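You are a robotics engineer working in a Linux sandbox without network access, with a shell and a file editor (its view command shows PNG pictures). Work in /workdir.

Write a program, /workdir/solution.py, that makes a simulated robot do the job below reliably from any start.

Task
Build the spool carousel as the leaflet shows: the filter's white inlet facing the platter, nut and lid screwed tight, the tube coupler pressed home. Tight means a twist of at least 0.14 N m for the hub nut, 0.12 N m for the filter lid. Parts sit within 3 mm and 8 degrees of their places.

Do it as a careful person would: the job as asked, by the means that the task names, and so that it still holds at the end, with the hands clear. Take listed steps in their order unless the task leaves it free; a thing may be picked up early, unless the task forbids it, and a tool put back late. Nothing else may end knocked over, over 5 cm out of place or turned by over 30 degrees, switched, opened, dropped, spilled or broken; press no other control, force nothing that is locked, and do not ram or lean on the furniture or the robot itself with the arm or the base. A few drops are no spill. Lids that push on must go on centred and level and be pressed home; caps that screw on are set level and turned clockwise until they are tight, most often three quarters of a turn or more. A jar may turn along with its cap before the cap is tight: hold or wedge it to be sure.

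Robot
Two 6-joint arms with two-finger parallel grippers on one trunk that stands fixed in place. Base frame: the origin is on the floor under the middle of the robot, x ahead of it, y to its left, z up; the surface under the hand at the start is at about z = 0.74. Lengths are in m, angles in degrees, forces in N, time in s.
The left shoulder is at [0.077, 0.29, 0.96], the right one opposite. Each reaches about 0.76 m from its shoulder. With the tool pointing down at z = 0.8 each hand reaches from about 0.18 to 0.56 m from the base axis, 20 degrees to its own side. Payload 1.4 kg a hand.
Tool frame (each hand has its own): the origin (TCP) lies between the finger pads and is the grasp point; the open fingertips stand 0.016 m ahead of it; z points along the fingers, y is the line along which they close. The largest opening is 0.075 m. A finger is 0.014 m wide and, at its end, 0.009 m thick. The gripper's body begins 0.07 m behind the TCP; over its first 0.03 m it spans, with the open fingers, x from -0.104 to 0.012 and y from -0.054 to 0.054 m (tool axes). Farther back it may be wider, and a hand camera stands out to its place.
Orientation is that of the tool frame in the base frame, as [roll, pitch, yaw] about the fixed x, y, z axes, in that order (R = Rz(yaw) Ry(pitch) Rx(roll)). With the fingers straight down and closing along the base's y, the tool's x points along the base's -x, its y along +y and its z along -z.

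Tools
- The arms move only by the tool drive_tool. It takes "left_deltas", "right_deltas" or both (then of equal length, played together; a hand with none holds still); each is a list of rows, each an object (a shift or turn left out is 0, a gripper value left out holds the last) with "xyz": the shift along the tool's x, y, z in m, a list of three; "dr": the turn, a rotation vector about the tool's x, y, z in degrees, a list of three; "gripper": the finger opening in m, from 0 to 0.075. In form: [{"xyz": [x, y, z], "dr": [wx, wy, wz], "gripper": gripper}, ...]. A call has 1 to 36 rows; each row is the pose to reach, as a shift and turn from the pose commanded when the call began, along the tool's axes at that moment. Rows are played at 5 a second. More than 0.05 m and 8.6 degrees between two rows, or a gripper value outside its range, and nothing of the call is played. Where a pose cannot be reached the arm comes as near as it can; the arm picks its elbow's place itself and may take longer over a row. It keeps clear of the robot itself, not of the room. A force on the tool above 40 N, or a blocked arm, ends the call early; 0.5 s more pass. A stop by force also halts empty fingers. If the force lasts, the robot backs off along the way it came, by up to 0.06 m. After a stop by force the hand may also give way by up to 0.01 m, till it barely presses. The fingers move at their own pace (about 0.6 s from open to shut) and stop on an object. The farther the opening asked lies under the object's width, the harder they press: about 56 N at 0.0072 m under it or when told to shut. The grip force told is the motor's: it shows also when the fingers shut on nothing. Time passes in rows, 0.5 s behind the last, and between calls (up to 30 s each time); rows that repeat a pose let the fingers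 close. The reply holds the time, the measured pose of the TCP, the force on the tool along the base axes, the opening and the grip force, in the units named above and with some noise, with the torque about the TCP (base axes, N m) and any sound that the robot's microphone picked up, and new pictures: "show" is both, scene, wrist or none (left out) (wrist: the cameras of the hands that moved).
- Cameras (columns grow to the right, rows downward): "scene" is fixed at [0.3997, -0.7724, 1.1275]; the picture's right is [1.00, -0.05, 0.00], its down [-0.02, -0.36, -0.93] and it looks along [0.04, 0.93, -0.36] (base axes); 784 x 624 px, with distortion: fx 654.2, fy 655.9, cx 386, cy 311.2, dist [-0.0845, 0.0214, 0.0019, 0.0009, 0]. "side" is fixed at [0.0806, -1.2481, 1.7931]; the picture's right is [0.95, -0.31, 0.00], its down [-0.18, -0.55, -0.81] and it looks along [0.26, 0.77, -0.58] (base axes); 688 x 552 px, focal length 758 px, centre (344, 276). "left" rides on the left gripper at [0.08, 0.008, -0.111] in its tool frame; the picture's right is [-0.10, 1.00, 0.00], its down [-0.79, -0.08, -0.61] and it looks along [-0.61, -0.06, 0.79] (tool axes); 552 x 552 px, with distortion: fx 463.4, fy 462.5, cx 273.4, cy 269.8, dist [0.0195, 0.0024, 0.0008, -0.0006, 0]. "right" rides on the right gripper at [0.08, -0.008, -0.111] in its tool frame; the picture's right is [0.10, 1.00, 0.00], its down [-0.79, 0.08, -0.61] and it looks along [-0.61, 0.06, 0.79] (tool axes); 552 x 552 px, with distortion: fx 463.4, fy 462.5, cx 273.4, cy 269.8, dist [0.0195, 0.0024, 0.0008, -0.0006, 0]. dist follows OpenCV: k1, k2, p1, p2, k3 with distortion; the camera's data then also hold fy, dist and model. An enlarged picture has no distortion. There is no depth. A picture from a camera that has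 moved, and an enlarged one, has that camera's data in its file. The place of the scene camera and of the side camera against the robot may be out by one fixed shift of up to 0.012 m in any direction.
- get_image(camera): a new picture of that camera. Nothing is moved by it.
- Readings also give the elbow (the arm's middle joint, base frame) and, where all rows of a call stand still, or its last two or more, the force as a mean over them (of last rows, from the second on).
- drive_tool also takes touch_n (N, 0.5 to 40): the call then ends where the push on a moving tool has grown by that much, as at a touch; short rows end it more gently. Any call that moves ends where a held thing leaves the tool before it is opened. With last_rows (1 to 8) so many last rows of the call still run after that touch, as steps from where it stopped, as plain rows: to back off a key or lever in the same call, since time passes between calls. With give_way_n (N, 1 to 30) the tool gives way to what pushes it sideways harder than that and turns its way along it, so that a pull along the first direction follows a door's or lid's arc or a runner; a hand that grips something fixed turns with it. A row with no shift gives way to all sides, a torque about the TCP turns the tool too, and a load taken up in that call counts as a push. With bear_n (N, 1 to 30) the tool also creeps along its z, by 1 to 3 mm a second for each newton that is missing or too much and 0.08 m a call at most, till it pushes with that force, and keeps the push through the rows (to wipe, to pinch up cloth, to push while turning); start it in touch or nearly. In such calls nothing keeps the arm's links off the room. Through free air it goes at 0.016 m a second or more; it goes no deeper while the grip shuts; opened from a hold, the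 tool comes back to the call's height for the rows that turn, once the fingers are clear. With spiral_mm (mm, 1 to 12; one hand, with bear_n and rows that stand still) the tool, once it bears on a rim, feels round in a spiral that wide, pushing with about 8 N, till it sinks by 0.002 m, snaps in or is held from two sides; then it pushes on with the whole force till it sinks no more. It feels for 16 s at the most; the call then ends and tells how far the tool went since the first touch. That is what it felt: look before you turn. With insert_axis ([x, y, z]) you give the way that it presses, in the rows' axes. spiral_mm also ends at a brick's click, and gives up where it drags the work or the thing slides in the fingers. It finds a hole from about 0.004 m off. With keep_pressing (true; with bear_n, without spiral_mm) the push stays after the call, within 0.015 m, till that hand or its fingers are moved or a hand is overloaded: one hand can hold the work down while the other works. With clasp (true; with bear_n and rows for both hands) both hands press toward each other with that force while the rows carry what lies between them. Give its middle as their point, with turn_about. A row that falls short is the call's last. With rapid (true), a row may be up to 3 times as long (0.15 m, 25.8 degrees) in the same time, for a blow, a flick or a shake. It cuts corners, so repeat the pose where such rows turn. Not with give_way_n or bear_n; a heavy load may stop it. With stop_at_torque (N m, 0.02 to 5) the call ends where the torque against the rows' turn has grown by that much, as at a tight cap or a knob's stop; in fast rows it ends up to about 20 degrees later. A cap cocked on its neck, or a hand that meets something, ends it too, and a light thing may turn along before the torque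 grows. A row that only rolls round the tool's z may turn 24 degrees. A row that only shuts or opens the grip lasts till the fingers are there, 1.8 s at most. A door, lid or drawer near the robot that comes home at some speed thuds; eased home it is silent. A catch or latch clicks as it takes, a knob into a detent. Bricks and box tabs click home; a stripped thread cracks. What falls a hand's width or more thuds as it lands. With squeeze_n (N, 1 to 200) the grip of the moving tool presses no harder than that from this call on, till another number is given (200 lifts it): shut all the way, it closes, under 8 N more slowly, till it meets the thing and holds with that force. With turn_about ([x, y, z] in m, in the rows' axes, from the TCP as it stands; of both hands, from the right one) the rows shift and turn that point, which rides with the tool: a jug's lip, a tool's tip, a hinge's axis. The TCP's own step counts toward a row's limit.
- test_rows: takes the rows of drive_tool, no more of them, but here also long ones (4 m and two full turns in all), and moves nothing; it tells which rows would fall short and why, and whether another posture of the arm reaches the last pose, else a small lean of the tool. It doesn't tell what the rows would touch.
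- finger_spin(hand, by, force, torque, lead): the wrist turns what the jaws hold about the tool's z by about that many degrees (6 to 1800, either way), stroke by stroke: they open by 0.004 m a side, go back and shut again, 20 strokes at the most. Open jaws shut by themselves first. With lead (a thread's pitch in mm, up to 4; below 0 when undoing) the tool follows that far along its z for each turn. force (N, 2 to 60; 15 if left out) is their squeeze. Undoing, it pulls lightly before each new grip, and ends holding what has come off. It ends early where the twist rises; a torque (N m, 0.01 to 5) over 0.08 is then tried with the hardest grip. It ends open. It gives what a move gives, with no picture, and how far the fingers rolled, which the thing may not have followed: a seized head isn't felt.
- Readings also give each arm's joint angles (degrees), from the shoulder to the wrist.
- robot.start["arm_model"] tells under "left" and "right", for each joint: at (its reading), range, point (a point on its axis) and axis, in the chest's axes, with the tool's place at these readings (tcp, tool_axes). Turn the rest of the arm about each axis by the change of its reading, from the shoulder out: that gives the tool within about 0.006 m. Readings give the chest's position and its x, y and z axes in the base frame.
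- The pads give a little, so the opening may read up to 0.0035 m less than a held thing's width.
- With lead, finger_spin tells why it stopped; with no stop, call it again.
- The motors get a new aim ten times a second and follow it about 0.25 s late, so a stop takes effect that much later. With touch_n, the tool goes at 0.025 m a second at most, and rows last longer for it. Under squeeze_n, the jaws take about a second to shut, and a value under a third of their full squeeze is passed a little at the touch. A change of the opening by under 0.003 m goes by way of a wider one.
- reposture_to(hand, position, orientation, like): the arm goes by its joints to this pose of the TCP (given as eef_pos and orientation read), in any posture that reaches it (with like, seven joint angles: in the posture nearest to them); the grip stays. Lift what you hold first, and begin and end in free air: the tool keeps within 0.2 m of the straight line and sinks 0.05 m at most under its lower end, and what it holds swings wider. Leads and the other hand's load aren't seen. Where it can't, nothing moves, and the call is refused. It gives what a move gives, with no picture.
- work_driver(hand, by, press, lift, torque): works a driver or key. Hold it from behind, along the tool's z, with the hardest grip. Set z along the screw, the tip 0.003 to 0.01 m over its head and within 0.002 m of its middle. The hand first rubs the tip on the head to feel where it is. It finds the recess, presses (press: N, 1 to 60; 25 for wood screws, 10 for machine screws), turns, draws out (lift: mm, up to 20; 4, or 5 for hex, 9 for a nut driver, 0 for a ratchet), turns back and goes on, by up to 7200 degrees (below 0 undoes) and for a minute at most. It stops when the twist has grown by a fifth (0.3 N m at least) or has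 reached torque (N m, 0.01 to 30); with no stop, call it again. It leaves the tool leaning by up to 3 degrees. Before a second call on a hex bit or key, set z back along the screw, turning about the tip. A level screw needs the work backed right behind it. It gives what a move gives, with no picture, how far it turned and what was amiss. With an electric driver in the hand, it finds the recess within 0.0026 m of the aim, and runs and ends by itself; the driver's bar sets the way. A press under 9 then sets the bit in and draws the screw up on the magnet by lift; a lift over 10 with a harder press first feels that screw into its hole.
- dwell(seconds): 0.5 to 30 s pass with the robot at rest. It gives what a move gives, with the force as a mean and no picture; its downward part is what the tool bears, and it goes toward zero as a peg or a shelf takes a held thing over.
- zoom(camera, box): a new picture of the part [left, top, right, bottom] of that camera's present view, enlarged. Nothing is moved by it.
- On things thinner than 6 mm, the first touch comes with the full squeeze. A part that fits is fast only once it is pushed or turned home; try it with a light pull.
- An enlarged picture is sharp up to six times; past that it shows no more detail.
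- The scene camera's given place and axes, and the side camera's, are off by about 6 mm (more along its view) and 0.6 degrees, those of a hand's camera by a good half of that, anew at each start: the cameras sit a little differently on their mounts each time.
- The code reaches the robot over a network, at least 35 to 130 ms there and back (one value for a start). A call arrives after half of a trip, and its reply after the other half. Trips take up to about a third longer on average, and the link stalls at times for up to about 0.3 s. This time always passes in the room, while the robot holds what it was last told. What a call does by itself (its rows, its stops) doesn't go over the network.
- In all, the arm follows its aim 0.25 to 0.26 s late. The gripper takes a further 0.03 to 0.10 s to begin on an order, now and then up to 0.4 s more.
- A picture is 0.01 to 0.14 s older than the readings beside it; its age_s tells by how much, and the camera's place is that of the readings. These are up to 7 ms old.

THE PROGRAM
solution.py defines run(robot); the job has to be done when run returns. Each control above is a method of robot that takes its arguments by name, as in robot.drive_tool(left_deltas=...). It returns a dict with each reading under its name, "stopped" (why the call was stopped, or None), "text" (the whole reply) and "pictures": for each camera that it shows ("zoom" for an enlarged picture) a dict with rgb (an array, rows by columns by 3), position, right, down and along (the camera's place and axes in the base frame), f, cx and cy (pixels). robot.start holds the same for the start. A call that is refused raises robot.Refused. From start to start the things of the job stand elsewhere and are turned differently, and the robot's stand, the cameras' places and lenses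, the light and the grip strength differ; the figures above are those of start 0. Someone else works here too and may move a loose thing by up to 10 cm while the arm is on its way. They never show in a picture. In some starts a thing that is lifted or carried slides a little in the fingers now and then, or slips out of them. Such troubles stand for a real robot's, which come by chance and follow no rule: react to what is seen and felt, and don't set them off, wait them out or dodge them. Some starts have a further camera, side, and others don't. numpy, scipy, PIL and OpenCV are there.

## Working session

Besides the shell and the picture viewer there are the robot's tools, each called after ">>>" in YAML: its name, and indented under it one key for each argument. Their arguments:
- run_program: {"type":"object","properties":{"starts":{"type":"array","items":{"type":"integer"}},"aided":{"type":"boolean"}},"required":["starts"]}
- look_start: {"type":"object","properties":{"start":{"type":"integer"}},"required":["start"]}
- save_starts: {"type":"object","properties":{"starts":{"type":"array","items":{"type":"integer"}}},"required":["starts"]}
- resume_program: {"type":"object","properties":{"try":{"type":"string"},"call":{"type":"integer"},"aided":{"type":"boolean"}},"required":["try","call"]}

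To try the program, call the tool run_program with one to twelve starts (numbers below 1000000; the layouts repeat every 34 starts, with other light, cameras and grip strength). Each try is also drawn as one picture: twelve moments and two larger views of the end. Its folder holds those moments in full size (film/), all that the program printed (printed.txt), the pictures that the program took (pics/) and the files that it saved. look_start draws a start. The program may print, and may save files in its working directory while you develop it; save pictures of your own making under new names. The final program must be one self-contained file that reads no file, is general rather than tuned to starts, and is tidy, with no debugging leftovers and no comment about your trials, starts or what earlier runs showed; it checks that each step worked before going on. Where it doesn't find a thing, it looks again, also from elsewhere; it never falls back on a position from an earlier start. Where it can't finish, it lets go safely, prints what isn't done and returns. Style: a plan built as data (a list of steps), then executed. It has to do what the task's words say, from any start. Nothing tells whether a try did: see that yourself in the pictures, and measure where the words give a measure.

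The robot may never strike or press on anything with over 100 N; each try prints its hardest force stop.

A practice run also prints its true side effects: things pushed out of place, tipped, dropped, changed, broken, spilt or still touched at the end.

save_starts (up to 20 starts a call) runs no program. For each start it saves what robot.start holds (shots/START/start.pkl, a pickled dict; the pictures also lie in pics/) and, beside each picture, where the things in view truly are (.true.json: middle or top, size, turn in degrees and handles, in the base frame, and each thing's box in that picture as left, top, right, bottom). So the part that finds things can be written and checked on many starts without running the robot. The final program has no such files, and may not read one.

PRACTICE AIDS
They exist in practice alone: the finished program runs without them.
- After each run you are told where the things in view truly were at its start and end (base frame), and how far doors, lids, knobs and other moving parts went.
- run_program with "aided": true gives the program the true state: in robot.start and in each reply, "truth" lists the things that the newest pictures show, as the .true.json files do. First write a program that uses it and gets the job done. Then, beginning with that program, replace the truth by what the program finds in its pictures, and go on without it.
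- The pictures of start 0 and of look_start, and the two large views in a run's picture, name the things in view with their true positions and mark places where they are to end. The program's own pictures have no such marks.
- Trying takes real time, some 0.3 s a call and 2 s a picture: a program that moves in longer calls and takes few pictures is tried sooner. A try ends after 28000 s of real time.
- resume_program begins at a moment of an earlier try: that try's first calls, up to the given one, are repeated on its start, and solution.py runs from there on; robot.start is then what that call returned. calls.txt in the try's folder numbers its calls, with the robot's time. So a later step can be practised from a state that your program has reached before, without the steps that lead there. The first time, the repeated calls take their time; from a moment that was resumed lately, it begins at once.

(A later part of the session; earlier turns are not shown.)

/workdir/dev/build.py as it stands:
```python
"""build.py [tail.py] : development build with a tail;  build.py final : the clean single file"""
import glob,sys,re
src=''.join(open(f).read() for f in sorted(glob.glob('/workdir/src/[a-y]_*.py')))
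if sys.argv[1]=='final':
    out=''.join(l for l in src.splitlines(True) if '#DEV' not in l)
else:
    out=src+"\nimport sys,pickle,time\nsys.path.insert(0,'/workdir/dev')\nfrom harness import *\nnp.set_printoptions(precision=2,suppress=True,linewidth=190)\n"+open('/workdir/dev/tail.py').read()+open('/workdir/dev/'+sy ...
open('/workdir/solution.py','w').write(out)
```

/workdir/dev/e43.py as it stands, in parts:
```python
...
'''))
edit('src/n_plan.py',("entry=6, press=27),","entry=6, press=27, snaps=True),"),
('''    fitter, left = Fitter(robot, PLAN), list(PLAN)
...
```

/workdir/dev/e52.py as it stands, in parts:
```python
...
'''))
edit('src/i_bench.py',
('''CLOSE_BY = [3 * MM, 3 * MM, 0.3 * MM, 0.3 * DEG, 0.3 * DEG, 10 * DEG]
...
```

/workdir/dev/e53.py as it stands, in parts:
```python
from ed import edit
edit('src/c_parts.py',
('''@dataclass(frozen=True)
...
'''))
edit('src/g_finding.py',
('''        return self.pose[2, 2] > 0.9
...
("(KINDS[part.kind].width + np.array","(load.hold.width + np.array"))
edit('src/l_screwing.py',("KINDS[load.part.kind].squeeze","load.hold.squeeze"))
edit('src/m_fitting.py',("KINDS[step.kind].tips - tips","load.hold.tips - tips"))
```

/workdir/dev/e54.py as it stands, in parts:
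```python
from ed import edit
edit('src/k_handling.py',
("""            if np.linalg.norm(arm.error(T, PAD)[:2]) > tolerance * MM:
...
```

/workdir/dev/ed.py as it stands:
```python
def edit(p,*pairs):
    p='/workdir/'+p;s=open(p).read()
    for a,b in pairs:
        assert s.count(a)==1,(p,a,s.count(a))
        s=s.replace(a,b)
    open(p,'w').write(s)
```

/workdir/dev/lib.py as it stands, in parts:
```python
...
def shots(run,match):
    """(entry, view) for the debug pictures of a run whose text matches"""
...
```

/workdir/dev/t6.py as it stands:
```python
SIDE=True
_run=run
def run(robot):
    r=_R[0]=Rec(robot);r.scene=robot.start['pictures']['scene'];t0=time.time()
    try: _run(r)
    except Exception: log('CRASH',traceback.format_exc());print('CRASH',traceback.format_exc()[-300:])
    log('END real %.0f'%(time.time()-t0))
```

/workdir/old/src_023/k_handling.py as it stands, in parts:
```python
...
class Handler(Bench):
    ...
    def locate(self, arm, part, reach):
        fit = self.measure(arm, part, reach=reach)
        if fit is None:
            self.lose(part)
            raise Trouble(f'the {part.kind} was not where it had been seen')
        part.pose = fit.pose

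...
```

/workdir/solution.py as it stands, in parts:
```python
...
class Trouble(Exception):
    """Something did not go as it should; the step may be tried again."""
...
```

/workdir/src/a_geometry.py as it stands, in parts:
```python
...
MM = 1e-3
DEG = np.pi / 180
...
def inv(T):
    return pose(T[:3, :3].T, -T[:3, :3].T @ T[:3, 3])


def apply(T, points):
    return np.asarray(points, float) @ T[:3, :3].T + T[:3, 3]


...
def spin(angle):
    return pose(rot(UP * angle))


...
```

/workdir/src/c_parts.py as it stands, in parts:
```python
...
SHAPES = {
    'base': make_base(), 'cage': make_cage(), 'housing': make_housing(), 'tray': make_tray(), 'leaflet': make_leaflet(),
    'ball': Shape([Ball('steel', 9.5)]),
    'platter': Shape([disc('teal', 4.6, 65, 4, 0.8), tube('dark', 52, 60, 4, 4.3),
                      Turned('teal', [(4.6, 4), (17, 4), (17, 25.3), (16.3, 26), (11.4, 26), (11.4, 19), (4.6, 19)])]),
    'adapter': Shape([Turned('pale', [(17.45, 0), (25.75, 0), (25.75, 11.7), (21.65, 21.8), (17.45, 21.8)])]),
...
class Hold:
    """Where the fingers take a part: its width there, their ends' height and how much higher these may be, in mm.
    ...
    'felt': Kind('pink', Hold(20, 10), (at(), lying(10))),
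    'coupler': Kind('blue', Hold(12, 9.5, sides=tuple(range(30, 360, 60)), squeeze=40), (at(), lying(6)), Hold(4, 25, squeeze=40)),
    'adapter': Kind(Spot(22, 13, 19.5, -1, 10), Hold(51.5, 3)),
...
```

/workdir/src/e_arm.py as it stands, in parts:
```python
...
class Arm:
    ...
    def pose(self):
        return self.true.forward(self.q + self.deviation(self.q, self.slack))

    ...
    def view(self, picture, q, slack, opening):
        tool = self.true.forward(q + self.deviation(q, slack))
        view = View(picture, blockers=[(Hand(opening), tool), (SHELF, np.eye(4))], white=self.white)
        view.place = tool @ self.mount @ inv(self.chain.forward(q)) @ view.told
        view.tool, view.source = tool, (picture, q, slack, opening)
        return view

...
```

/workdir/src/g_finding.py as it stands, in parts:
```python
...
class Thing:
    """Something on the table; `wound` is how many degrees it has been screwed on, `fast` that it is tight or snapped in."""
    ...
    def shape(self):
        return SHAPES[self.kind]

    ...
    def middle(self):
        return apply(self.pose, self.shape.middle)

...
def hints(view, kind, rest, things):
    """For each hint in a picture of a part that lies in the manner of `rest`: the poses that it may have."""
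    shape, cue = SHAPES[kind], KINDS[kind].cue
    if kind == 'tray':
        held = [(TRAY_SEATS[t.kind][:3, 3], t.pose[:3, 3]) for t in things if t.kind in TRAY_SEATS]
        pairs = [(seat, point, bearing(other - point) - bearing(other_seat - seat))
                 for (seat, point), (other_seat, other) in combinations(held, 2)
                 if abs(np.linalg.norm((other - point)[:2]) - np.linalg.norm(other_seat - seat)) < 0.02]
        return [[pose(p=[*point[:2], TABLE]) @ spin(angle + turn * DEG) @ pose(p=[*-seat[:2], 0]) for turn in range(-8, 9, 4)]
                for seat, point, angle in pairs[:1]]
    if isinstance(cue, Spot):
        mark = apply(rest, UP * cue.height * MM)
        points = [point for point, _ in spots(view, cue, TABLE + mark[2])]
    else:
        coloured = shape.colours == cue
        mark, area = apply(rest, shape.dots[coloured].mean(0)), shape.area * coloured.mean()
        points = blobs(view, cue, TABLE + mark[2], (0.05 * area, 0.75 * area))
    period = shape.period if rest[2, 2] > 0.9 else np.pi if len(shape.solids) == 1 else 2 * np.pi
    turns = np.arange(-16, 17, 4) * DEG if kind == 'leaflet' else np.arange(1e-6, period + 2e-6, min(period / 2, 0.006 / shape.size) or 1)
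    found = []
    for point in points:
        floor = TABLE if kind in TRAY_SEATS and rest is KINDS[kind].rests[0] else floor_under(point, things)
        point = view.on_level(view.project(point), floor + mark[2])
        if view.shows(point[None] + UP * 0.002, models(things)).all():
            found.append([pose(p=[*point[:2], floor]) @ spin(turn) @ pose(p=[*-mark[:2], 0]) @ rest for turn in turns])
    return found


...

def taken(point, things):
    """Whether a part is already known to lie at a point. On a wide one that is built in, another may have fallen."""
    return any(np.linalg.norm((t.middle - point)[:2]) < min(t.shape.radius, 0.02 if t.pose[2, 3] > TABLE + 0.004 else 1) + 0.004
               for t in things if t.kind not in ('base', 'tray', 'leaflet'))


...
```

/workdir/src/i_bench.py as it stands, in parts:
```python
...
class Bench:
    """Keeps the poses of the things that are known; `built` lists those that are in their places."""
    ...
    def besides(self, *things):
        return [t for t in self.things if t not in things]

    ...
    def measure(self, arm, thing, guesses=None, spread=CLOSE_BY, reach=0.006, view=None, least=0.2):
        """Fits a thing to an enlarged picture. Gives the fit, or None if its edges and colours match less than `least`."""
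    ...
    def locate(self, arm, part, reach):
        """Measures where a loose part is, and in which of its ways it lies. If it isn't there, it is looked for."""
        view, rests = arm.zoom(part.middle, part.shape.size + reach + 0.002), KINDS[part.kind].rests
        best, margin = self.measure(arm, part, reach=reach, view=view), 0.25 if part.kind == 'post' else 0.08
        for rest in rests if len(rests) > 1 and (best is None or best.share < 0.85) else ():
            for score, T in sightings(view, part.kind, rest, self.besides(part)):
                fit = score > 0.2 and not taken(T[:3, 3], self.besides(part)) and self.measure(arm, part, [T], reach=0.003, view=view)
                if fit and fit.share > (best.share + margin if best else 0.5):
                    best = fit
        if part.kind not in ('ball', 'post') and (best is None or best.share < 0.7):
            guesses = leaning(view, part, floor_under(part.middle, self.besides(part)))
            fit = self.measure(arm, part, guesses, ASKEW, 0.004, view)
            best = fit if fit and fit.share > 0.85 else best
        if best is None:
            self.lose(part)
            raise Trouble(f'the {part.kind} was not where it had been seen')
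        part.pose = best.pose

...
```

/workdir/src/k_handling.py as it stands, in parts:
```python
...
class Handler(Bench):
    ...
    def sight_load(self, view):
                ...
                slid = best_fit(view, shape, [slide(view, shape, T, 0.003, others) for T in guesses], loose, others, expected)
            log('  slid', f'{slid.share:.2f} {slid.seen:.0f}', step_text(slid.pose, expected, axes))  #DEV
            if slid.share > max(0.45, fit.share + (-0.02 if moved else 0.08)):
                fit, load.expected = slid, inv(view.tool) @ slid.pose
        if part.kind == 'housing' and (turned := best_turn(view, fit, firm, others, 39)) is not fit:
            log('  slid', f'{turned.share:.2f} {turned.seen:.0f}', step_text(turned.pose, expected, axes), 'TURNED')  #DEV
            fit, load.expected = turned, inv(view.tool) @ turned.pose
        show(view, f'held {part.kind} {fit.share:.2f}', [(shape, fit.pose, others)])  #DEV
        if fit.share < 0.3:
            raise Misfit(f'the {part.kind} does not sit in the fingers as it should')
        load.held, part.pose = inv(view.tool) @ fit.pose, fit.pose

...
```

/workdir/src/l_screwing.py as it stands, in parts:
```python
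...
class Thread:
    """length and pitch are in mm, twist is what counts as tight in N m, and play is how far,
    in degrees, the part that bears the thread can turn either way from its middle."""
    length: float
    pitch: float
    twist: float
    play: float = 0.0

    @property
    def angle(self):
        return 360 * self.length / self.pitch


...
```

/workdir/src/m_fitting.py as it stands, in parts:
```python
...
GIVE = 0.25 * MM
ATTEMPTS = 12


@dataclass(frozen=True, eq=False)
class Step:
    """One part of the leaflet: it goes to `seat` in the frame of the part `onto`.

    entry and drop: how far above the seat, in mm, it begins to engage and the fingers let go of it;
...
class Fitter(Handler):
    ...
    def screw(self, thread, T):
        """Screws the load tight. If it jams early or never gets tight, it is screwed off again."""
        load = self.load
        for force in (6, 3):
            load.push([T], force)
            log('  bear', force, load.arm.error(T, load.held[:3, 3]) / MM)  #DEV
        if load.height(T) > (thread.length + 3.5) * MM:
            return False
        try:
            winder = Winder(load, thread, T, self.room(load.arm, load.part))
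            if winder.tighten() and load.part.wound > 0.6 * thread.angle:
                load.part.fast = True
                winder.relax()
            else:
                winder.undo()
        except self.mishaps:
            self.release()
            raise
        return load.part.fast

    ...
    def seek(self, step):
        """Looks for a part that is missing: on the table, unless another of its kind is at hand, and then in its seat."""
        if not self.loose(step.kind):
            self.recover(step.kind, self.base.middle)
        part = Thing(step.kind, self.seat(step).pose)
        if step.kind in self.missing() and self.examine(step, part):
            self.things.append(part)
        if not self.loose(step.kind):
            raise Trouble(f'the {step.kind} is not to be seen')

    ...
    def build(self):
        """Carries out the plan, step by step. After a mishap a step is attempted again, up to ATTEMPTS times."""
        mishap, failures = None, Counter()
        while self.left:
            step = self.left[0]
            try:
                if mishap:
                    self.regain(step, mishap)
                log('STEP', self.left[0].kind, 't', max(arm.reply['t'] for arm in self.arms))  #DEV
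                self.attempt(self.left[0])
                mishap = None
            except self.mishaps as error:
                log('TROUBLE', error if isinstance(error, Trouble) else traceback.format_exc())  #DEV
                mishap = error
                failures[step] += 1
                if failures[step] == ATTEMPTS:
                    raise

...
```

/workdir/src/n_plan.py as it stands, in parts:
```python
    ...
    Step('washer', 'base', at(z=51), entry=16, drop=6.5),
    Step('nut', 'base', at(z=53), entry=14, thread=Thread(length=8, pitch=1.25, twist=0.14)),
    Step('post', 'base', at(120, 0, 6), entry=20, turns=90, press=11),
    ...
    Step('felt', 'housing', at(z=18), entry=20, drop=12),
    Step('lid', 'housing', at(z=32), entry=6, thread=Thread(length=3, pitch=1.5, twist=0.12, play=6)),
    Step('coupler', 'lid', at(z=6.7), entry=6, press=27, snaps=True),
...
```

```bash
cd /workdir; cat > dev/e55.py <<'E'
from ed import edit
edit('src/g_finding.py',
("""    turns = np.arange(-16, 17, 4) * DEG if kind == 'leaflet' else np.arange(1e-6, period + 2e-6, min(period / 2, 0.006 / shape.size) or 1)
""","""    step = min(period / 2, (0.002 if view.enlarged else 0.006) / shape.size)
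    turns = np.arange(-16, 17, 4) * DEG if kind == 'leaflet' else np.arange(1e-6, period + 2e-6, step or 1)
"""))
edit('src/c_parts.py',("Hold(4, 25, squeeze=40)","Hold(4, 29, squeeze=40)"))
edit('src/k_handling.py',
("""        if fit.share < 0.3:
            raise Misfit""","""        if fit.share < (0.6 if shape.size < 0.02 and part.kind != 'ball' else 0.3):
            raise Misfit"""))
edit('src/l_screwing.py',
('''    """length and pitch are in mm, twist is what counts as tight in N m, and play is how far,
    in degrees, the part that bears the thread can turn either way from its middle."""
    length: float
    pitch: float
''','''    """length and pitch are in mm, as is mouth, the height above which a part has not gone on; twist is what counts
    as tight in N m, and play is how far, in degrees, the part that bears the thread can turn either way from its middle."""
    length: float
    pitch: float
    mouth: float
'''))
edit('src/m_fitting.py',("(thread.length + 3.5) * MM","thread.mouth * MM"))
edit('src/n_plan.py',("pitch=1.25, twist","pitch=1.25, mouth=9.3, twist"),("pitch=1.5, twist","pitch=1.5, mouth=6.5, twist"))
E
PYTHONPATH=dev python3 dev/e55.py; cd dev; export OMP_NUM_THREADS=1; cat > an57.py <<'E'
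from lib import *
class A:
    def zoom(s,*a): return s.v
b=Bench.__new__(Bench);b.built=[];b.lose=lambda p:None
print({k:round(s.size,4) for k,s in SHAPES.items()})
seen=set()
for run in ('033_start41','027_start7','028_start16','030_start24','029_start23'):
  for e,v in shots(run,'^felt'):
    if (run,e['n']) in seen or e['T'][2,3]>.8: continue
    seen.add((run,e['n']));a=A();a.v=v
    for tw in (0,90):
        part=Thing('felt',e['T']);m=part.middle;part.pose=pose(p=m)@spin(tw*DEG)@pose(p=-m)@part.pose;b.things=[part];t=time.time()
        if tw and part.upright: continue
        print(run,e['n'],tw)
        try:b.locate(a,part,.01);print('   ->',part.pose[:3,2],part.middle/MM,'%.1fs'%(time.time()-t))
        except Trouble as x: print(x)
E
python3 an57.py 2>&1 | head -120
```

```text
{'base': np.float64(0.1608), 'cage': np.float64(0.0561), 'housing': np.float64(0.0311), 'tray': np.float64(0.149), 'leaflet': np.float64(0.3794), 'ball': np.float64(0.0133), 'platter': np.float64(0.0663), 'adapter': np.float64(0.028), 'bearing': np.float64(0.0115), 'washer': np.float64(0.01), 'nut': np.float64(0.0153), 'post': np.float64(0.0409), 'felt': np.float64(0.0139), 'lid': np.float64(0.0186), 'coupler': np.float64(0.024)}
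027_start7 493 0
  measure felt 1.00 0.99 62 (0.0 0.0 -0.0 | 0.1 -0.0 -0.0)
   -> [0. 1. 0.] [354.94 265.58 749.93] 0.1s
027_start7 493 90
  measure felt 0.33 0.88 54 (-0.3 4.2 -0.1 | -0.0 -0.1 -1.6)
  measure felt 0.49 0.96 60 (-9.6 -0.2 -9.8 | 124.6 5.6 -124.6)
  measure felt 1.00 0.99 62 (-9.6 -9.6 -0.0 | 0.0 0.0 -90.0)
   -> [0. 1. 0.] [354.94 265.58 749.93] 0.3s
027_start7 496 0
  measure felt 1.00 0.99 62 (0.0 -0.0 -0.0 | -0.0 0.0 0.0)
   -> [-0.  1.  0.] [355.31 265.37 749.62] 0.1s
027_start7 496 90
  measure felt 0.22 0.60 56 (-0.0 13.6 -0.0 | 0.0 -0.0 -0.0)
  measure felt 0.48 0.95 59 (-9.8 -0.1 -9.6 | 127.2 -0.1 -127.3)
  measure felt 1.00 0.99 62 (-9.6 -9.6 0.0 | -0.0 -0.0 -90.0)
   -> [ 0.  1. -0.] [355.31 265.42 749.65] 0.3s
028_start16 504 0
  measure felt 0.98 0.99 62 (0.0 -0.0 -0.0 | -0.0 -0.0 0.0)
   -> [-0.99  0.13 -0.  ] [401.95 102.2  749.97] 0.1s
028_start16 504 90
  measure felt 0.33 0.95 54 (-3.1 0.3 -0.0 | 0.1 -0.0 -1.5)
  measure felt 0.57 0.97 62 (-0.8 -9.6 -10.0 | -74.4 -66.0 74.7)
  measure felt 0.98 0.99 62 (8.3 -10.7 -0.0 | 0.0 -0.0 -90.0)
   -> [-0.99  0.13 -0.  ] [401.95 102.2  749.97] 0.4s
028_start16 507 0
  measure felt 0.96 0.99 62 (-0.1 0.0 0.1 | 0.0 0.0 -0.0)
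   -> [-0.99  0.12  0.  ] [402.06 102.57 750.42] 0.1s
028_start16 507 90
  measure felt 0.26 0.90 57 (-4.6 0.8 -0.1 | 0.0 -0.0 -0.5)
  measure felt 0.49 0.97 62 (-0.1 -9.8 -10.2 | -74.4 -66.2 74.8)
  measure felt 0.96 0.99 62 (8.3 -10.7 -0.0 | -0.0 0.0 -90.0)
   -> [-0.99  0.12  0.  ] [402.17 102.55 750.36] 0.4s
030_start24 511 0
  measure felt 0.38 0.99 61 (-0.1 -0.0 0.1 | -0.0 0.1 1.3)
  measure felt 0.37 0.99 63 (0.1 0.3 0.0 | 0.2 -0.0 -3.5)
  measure felt 0.59 0.99 61 (8.5 -3.8 10.1 | -114.0 18.4 112.3)
  measure felt 0.98 0.99 60 (-5.4 1.0 3.7 | 0.1 19.5 -2.8)
   -> [ 0.34 -0.01  0.94] [529.78  87.24 752.71] 0.6s
030_start24 514 0
  measure felt 0.42 0.99 62 (1.2 -0.3 0.1 | -0.0 -0.0 0.1)
  measure felt 0.29 0.99 62 (-7.8 2.3 -9.7 | 118.7 -16.6 -118.5)
  measure felt 0.22 0.96 59 (-12.3 -6.0 0.2 | -0.1 -0.0 -91.3)
  measure felt 0.98 0.99 60 (-14.2 3.5 -6.3 | 26.5 105.9 -4.9)
   -> [ 0.34 -0.01  0.94] [529.06  87.24 752.53] 0.6s
030_start24 514 90
  measure felt 0.27 0.79 58 (-4.4 2.4 -0.0 | -0.1 0.0 -2.8)
  measure felt 0.29 0.99 62 (-1.2 -9.6 -9.7 | -80.9 -61.1 81.0)
  measure felt 0.22 0.96 59 (-5.7 -17.8 0.2 | 0.0 0.1 178.7)
  measure felt 0.98 0.99 60 (-7.6 -8.4 -6.3 | -86.4 41.2 14.8)
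   -> [ 0.34 -0.01  0.94] [529.06  87.24 752.53] 0.6s
030_start24 518 0
  measure felt 0.63 0.99 62 (0.1 -0.0 -0.1 | -0.0 -0.0 0.0)
  measure felt 0.39 0.98 63 (-9.0 2.8 -9.8 | 117.8 -20.8 -118.2)
  measure felt 0.63 0.99 61 (-0.1 0.1 0.2 | 0.0 0.0 0.0)
  measure felt 0.98 0.99 58 (-15.2 4.4 -5.2 | 29.8 104.3 -4.9)
   -> [ 0.33 -0.01  0.94] [530.48  87.06 753.6 ] 0.5s
030_start24 518 90
  measure felt 0.30 0.99 60 (0.8 -0.2 -0.1 | -0.2 0.1 0.0)
  measure felt 0.39 0.98 63 (-2.9 -9.4 -9.8 | -83.2 -58.2 81.4)
  measure felt 0.63 0.99 61 (6.0 -12.1 0.2 | -0.0 0.0 -90.0)
  measure felt 0.98 0.99 58 (-9.1 -7.7 -5.2 | -85.5 44.0 14.6)
   -> [ 0.33 -0.01  0.94] [530.48  87.06 753.6 ] 0.4s
030_start24 520 0
  measure felt 0.54 0.99 60 (-0.2 0.1 0.2 | -0.0 -0.0 0.0)
  measure felt 0.38 0.99 62 (-8.8 3.4 -9.9 | 116.8 -19.7 -116.7)
  measure felt 0.57 0.98 60 (0.1 1.7 0.4 | 0.0 0.1 7.4)
  measure felt 1.00 0.99 61 (-14.2 4.2 -6.2 | 30.7 105.2 -4.5)
   -> [ 0.35 -0.01  0.94] [530.5   87.13 752.74] 0.6s
030_start24 520 90
  measure felt 0.34 0.96 57 (-3.0 1.6 0.0 | -0.0 0.0 2.6)
  measure felt 0.38 0.99 62 (-2.9 -8.9 -9.9 | -83.2 -59.2 83.3)
  measure felt 0.57 0.98 60 (6.0 -10.6 0.4 | -0.1 0.1 -82.6)
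  measure felt 1.00 0.99 61 (-8.3 -8.0 -6.2 | -85.0 45.4 16.0)
   -> [ 0.35 -0.01  0.94] [530.5   87.13 752.74] 0.5s
030_start24 523 0
  measure felt 0.50 0.99 61 (0.4 -0.1 -0.1 | -0.0 -0.0 0.0)
  measure felt 0.32 0.99 62 (-8.2 3.5 -10.0 | 116.6 -23.1 -117.3)
  measure felt 0.53 0.98 61 (0.8 1.5 -0.1 | 0.0 -0.0 7.5)
  measure felt 0.98 0.99 59 (-14.0 4.4 -6.3 | 33.0 103.4 -5.9)
   -> [ 0.34 -0.    0.94] [530.09  87.04 752.73] 0.5s
030_start24 523 90
  measure felt 0.26 0.88 58 (-4.6 2.4 -0.0 | -0.1 0.0 3.6)
  measure felt 0.32 0.99 62 (-2.6 -8.8 -10.0 | -84.7 -56.6 82.6)
  measure felt 0.53 0.98 61 (6.5 -10.9 -0.1 | 0.0 0.0 -82.5)
  measure felt 0.98 0.99 59 (-8.3 -8.0 -6.3 | -84.6 47.6 14.3)
   -> [ 0.34 -0.    0.94] [530.09  87.04 752.73] 0.5s
030_start24 527 0
  measure felt 0.61 0.99 60 (0.1 -0.1 -0.0 | -0.0 -0.0 -0.0)
  measure felt 0.39 0.99 63 (-8.1 3.8 -10.3 | 114.4 -23.8 -114.5)
  measure felt 0.59 0.99 60 (0.2 -0.1 -0.2 | 0.0 0.0 -0.0)
  measure felt 0.98 0.99 60 (-14.4 5.4 -5.6 | 38.5 100.6 -8.5)
   -> [ 0.33 -0.    0.94] [530.38  87.01 753.7 ] 0.4s
030_start24 527 90
  measure felt 0.32 0.98 59 (0.8 0.3 0.0 | -0.1 0.0 4.3)
  measure felt 0.39 0.99 63 (-3.0 -8.8 -10.3 | -86.1 -56.5 86.0)
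  measure felt 0.59 0.99 60 (5.3 -12.7 -0.2 | -0.0 0.0 -90.0)
  measure felt 0.98 0.99 60 (-9.4 -7.2 -5.6 | -82.8 53.2 12.2)
   -> [ 0.33 -0.    0.94] [530.38  87.01 753.7 ] 0.4s
030_start24 529 0
  measure felt 0.61 0.98 61 (-0.1 0.1 0.1 | 0.0 0.0 0.0)
  measure felt 0.34 0.97 62 (-8.2 3.6 -10.4 | 115.9 -26.1 -117.3)
  measure felt 0.60 0.98 61 (0.1 -0.1 -0.2 | 0.0 0.1 0.0)
  measure felt 1.00 0.99 60 (-13.6 4.6 -6.7 | 34.9 102.7 -5.6)
   -> [ 0.34 -0.01  0.94] [530.    86.89 752.92] 0.5s
030_start24 529 90
  measure felt 0.24 0.89 58 (-3.7 0.8 -0.0 | -0.0 0.0 3.7)
  measure felt 0.34 0.97 62 (-2.9 -8.9 -10.4 | -86.0 -54.4 82.7)
  measure felt 0.60 0.98 61 (5.4 -12.6 -0.2 | -0.0 0.1 -90.0)
  measure felt 1.00 0.99 60 (-8.2 -7.9 -6.7 | -83.8 49.3 14.9)
   -> [ 0.34 -0.01  0.94] [530.    86.89 752.92] 0.4s
030_start24 533 0
  measure felt 0.66 0.99 62 (0.2 -0.1 -0.2 | -0.0 -0.1 0.0)
  measure felt 0.40 0.99 62 (-8.2 2.3 -10.6 | 117.8 -18.8 -117.9)
  measure felt 0.57 0.99 60 (0.1 -1.5 -0.5 | -0.0 -0.0 -5.4)
  measure felt 1.00 0.99 60 (-14.5 3.9 -6.1 | 28.5 105.8 -4.0)
   -> [ 0.35 -0.01  0.94] [530.92  87.11 753.46] 0.4s
030_start24 533 90
  measure felt 0.33 0.97 60 (-0.5 0.3 0.0 | -0.2 0.1 0.3)
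  measure felt 0.40 0.99 62 (-1.9 -9.7 -10.6 | -82.2 -59.7 81.9)
```

```bash
cd /workdir/dev; export OMP_NUM_THREADS=1; ls -la ../runs/033_start41 | head -30; cat harness.py | head -60; df -h /workdir | tail -1
```

```text
total 338908
drwxr-xr-x   5 agent agent     4096 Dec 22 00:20 .
drwxr-xr-x 106 agent agent     4096 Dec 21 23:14 ..
-rw-r--r--   1 agent agent    32774 Jan  1  1970 calls.txt
drwxr-xr-x   2 agent agent    12288 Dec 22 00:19 dbg
drwxr-xr-x   2 agent agent     4096 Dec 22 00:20 film
-rw-r--r--   1 agent agent  1118781 Jan  1  1970 film.png
-rw-r--r--   1 agent agent   561422 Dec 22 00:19 fits.pkl
-rw-r--r--   1 agent agent    35596 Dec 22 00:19 log.txt
drwxr-xr-x   2 agent agent    69632 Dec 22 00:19 pics
-rw-r--r--   1 agent agent       69 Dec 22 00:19 printed.txt
-rw-r--r--   1 agent agent 30337954 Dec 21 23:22 rec.pkl
-rw-r--r--   1 agent agent 30058013 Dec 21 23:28 rec1.pkl
-rw-r--r--   1 agent agent 30155708 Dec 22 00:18 rec10.pkl
-rw-r--r--   1 agent agent 12314515 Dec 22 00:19 rec11.pkl
-rw-r--r--   1 agent agent 30257728 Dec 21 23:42 rec2.pkl
-rw-r--r--   1 agent agent 30216861 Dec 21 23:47 rec3.pkl
-rw-r--r--   1 agent agent 30355122 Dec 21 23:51 rec4.pkl
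-rw-r--r--   1 agent agent 30118513 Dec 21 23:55 rec5.pkl
-rw-r--r--   1 agent agent 30355596 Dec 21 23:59 rec6.pkl
-rw-r--r--   1 agent agent 30232493 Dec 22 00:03 rec7.pkl
-rw-r--r--   1 agent agent 30199997 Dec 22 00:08 rec8.pkl
-rw-r--r--   1 agent agent 30368943 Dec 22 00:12 rec9.pkl
-rw-r--r--   1 agent agent   139602 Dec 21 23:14 solution.py
"""development-only wrapper: records every call so that a run can be replayed offline"""
import pickle,time,os,json,glob,cv2,numpy as np
class Rec:
    def __init__(s,robot):
        s._r=robot;s.start=robot.start;s.Refused=robot.Refused;s.n=0;s.f=open('rec.pkl','wb');s.k=0;s.real=0;s._dump(('start',{},robot.start))
    def _dump(s,e):
        r=e[2]
        if isinstance(r,dict):
            r=dict(r);r['pictures']={k:dict(p,rgb=cv2.imencode('.png',np.asarray(p['rgb']),[cv2.IMWRITE_PNG_COMPRESSION,1])[1]) for k,p in r.get('pictures',{}).items()}
        if s.f.tell()>30e6: s.k+=1;s.f=open(f'rec{s.k}.pkl','wb')
        pickle.dump((e[0],e[1],r),s.f);s.f.flush()
    def __getattr__(s,name):
        if name.startswith('_'): raise AttributeError(name)
        def call(**kw):
            t=time.time()
            try: r=getattr(s._r,name)(**kw)
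            except s.Refused as e: s._dump((name,kw,str(e)));raise
            s.real+=time.time()-t;s.n+=1;s._dump((name,kw,r));return r
        return call
def read(run,pics=True):
    F=sorted(glob.glob(f'/workdir/runs/{run}/rec*.pkl'));f=open(F.pop(0),'rb')
    while True:
        try: e=pickle.load(f)
        except EOFError:
            if not F: return
            f=open(F.pop(0),'rb');continue
        if isinstance(e[2],dict) and pics:
            for p in e[2]['pictures'].values(): p['rgb']=cv2.imdecode(p['rgb'],1)
        yield e
class End(BaseException): pass
class Replay:
    class Refused(Exception): pass
    def __init__(s,run,upto=10**9,skip=0):
        s.it=read(run);s.start=next(s.it)[2];s.n=0;s.upto=upto;s.real=0
        for _ in range(skip): e=next(s.it);s.n+=1
    def __getattr__(s,name):
        if name.startswith('_'): raise AttributeError(name)
        def call(**kw):
            e=next(s.it,None)
            while e is not None and e[1].get('camera')=='scene': s.n+=1;e=next(s.it,None)
            if e is None or s.n>=s.upto: raise End('end')
            if e[0]!=name: raise End(f'diverged at {s.n+1}: {name} vs {e[0]}')
            if isinstance(e[2],str): raise s.Refused(e[2])
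            s.n+=1;return e[2]
        return call
/dev/vda        252G   14G   68G  17% /
```

```bash
cd /workdir/dev; export OMP_NUM_THREADS=1; sed -i "s|F=sorted(glob.glob(f'/workdir/runs/{run}/rec\*.pkl'))|F=sorted(glob.glob(f'/workdir/runs/{run}/rec*.pkl'),key=lambda f:(len(f),f))|" harness.py; sed -i "s/for run in (.*):/for run in ('033_start41',):/" an57.py; python3 an57.py 2>&1 | head -40
```

```text
{'base': np.float64(0.1608), 'cage': np.float64(0.0561), 'housing': np.float64(0.0311), 'tray': np.float64(0.149), 'leaflet': np.float64(0.3794), 'ball': np.float64(0.0133), 'platter': np.float64(0.0663), 'adapter': np.float64(0.028), 'bearing': np.float64(0.0115), 'washer': np.float64(0.01), 'nut': np.float64(0.0153), 'post': np.float64(0.0409), 'felt': np.float64(0.0139), 'lid': np.float64(0.0186), 'coupler': np.float64(0.024)}
033_start41 521 0
  measure felt 0.41 0.88 62 (-2.2 0.0 0.0 | 0.0 0.0 -0.0)
  measure felt 0.39 0.91 62 (4.5 -0.2 -10.1 | -0.2 -90.0 2.9)
  measure felt 0.98 0.99 59 (5.9 -9.6 -0.3 | 0.1 -0.1 91.6)
   -> [0.01 1.   0.  ] [346.84 262.95 749.81] 0.4s
033_start41 521 90
  measure felt 0.98 0.99 59 (-3.4 0.3 -0.3 | 0.1 -0.0 1.6)
   -> [0.01 1.   0.  ] [346.81 262.96 749.84] 0.0s
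033_start41 524 0
  measure felt 0.41 0.89 60 (0.1 -0.0 -0.1 | -0.0 0.0 0.1)
  measure felt 0.52 0.97 62 (7.6 0.4 -3.7 | 4.4 -43.3 5.5)
  measure felt 0.72 0.98 57 (-2.3 0.5 6.5 | 2.6 46.3 -1.5)
   -> [ 1. -0.  0.] [348.45 262.85 750.21] 0.3s
033_start41 524 90
  measure felt 0.32 0.84 62 (0.6 2.4 0.0 | 0.0 0.0 -3.6)
  measure felt 0.52 0.97 62 (0.6 6.6 -3.7 | 36.8 -30.0 -79.8)
  measure felt 0.72 0.98 57 (-9.3 6.8 6.5 | -34.3 38.4 -86.1)
   -> [ 1. -0.  0.] [348.45 262.85 750.21] 0.3s
```

```bash
cd /workdir; cat > dev/e56.py <<'E'
from ed import edit
edit('src/g_finding.py',
("""def taken(point, things):
""",'''def look_alikes(shape, T):
    """A pose and, for a lying part that is as long as it is thick, the one at right angles to it."""
    middle, stubby = pose(p=apply(T, shape.middle)), T[2, 2] < 0.9 and abs(shape.height - 2 * shape.radius) < 2 * MM
    return [T] + [middle @ spin(90 * DEG) @ inv(middle) @ T] * int(stubby)


def taken(point, things):
'''))
edit('src/i_bench.py',
("""                fit = score > 0.2 and not taken(T[:3, 3], self.besides(part)) and self.measure(arm, part, [T], reach=0.003, view=view)
""","""                likely = score > 0.2 and not taken(T[:3, 3], self.besides(part))
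                fit = likely and self.measure(arm, part, look_alikes(part.shape, T), reach=0.003, view=view)
"""))
E
PYTHONPATH=dev python3 dev/e56.py; cd dev; export OMP_NUM_THREADS=1; python3 an57.py 2>&1 | tail -10; python3 - <<'E'
from lib import *
print({k:(round(s.height*1e3,1),round(2e3*s.radius,1)) for k,s in SHAPES.items()})
E
```

```text
033_start41 524 0
  measure felt 0.41 0.89 60 (0.1 -0.0 -0.1 | -0.0 0.0 0.1)
  measure felt 0.52 0.97 62 (7.6 0.4 -3.7 | 4.4 -43.3 5.5)
  measure felt 1.00 0.99 59 (7.6 -9.2 5.7 | -34.4 38.5 82.9)
   -> [ 0.    1.   -0.01] [348.8  262.75 749.35] 0.5s
033_start41 524 90
  measure felt 0.32 0.84 62 (0.6 2.4 0.0 | 0.0 0.0 -3.6)
  measure felt 0.52 0.97 62 (0.6 6.6 -3.7 | 36.8 -30.0 -79.8)
  measure felt 1.00 0.99 59 (0.6 -2.9 5.7 | -46.8 2.6 -1.6)
   -> [ 0.    1.   -0.01] [348.8  262.75 749.35] 0.4s
{'base': (np.float64(67.0), np.float64(314.6)), 'cage': (np.float64(17.2), np.float64(111.0)), 'housing': (np.float64(37.8), np.float64(49.4)), 'tray': (np.float64(21.0), np.float64(297.3)), 'leaflet': (np.float64(264.9), np.float64(711.0)), 'ball': (np.float64(18.7), np.float64(19.0)), 'platter': (np.float64(26.0), np.float64(130.0)), 'adapter': (np.float64(21.8), np.float64(51.5)), 'bearing': (np.float64(7.0), np.float64(22.0)), 'washer': (np.float64(2.0), np.float64(19.9)), 'nut': (np.float64(12.0), np.float64(28.1)), 'post': (np.float64(80.0), np.float64(17.1)), 'felt': (np.float64(19.2), np.float64(20.0)), 'lid': (np.float64(12.7), np.float64(35.1)), 'coupler': (np.float64(46.0), np.float64(13.9))}
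```

```bash
cd /workdir; grep -n "class Trouble" -A3 src/*.py; cat > dev/e57.py <<'E'
from ed import edit
edit('src/m_fitting.py',
("""ATTEMPTS = 12

""",'''ATTEMPTS = 12


class Missing(Trouble):
    """A part has been looked for everywhere."""

'''),
("""            raise Trouble(f'the {step.kind} is not to be seen')""","""            raise Missing(f'the {step.kind} is not to be seen')"""),
("""                failures[step] += 1
                if failures[step] == ATTEMPTS:
""","""                failures[step] += 3 if isinstance(error, Missing) else 1
                if failures[step] >= ATTEMPTS:
"""))
E
PYTHONPATH=dev python3 dev/e57.py && cp -r src old/src_034 && python3 dev/build.py t6.py && python3 -m py_compile solution.py
```

```text
src/a_geometry.py:25:class Trouble(Exception):
src/a_geometry.py-26-    """Something did not go as it should; the step may be tried again."""
src/a_geometry.py-27-
src/a_geometry.py-28-
```

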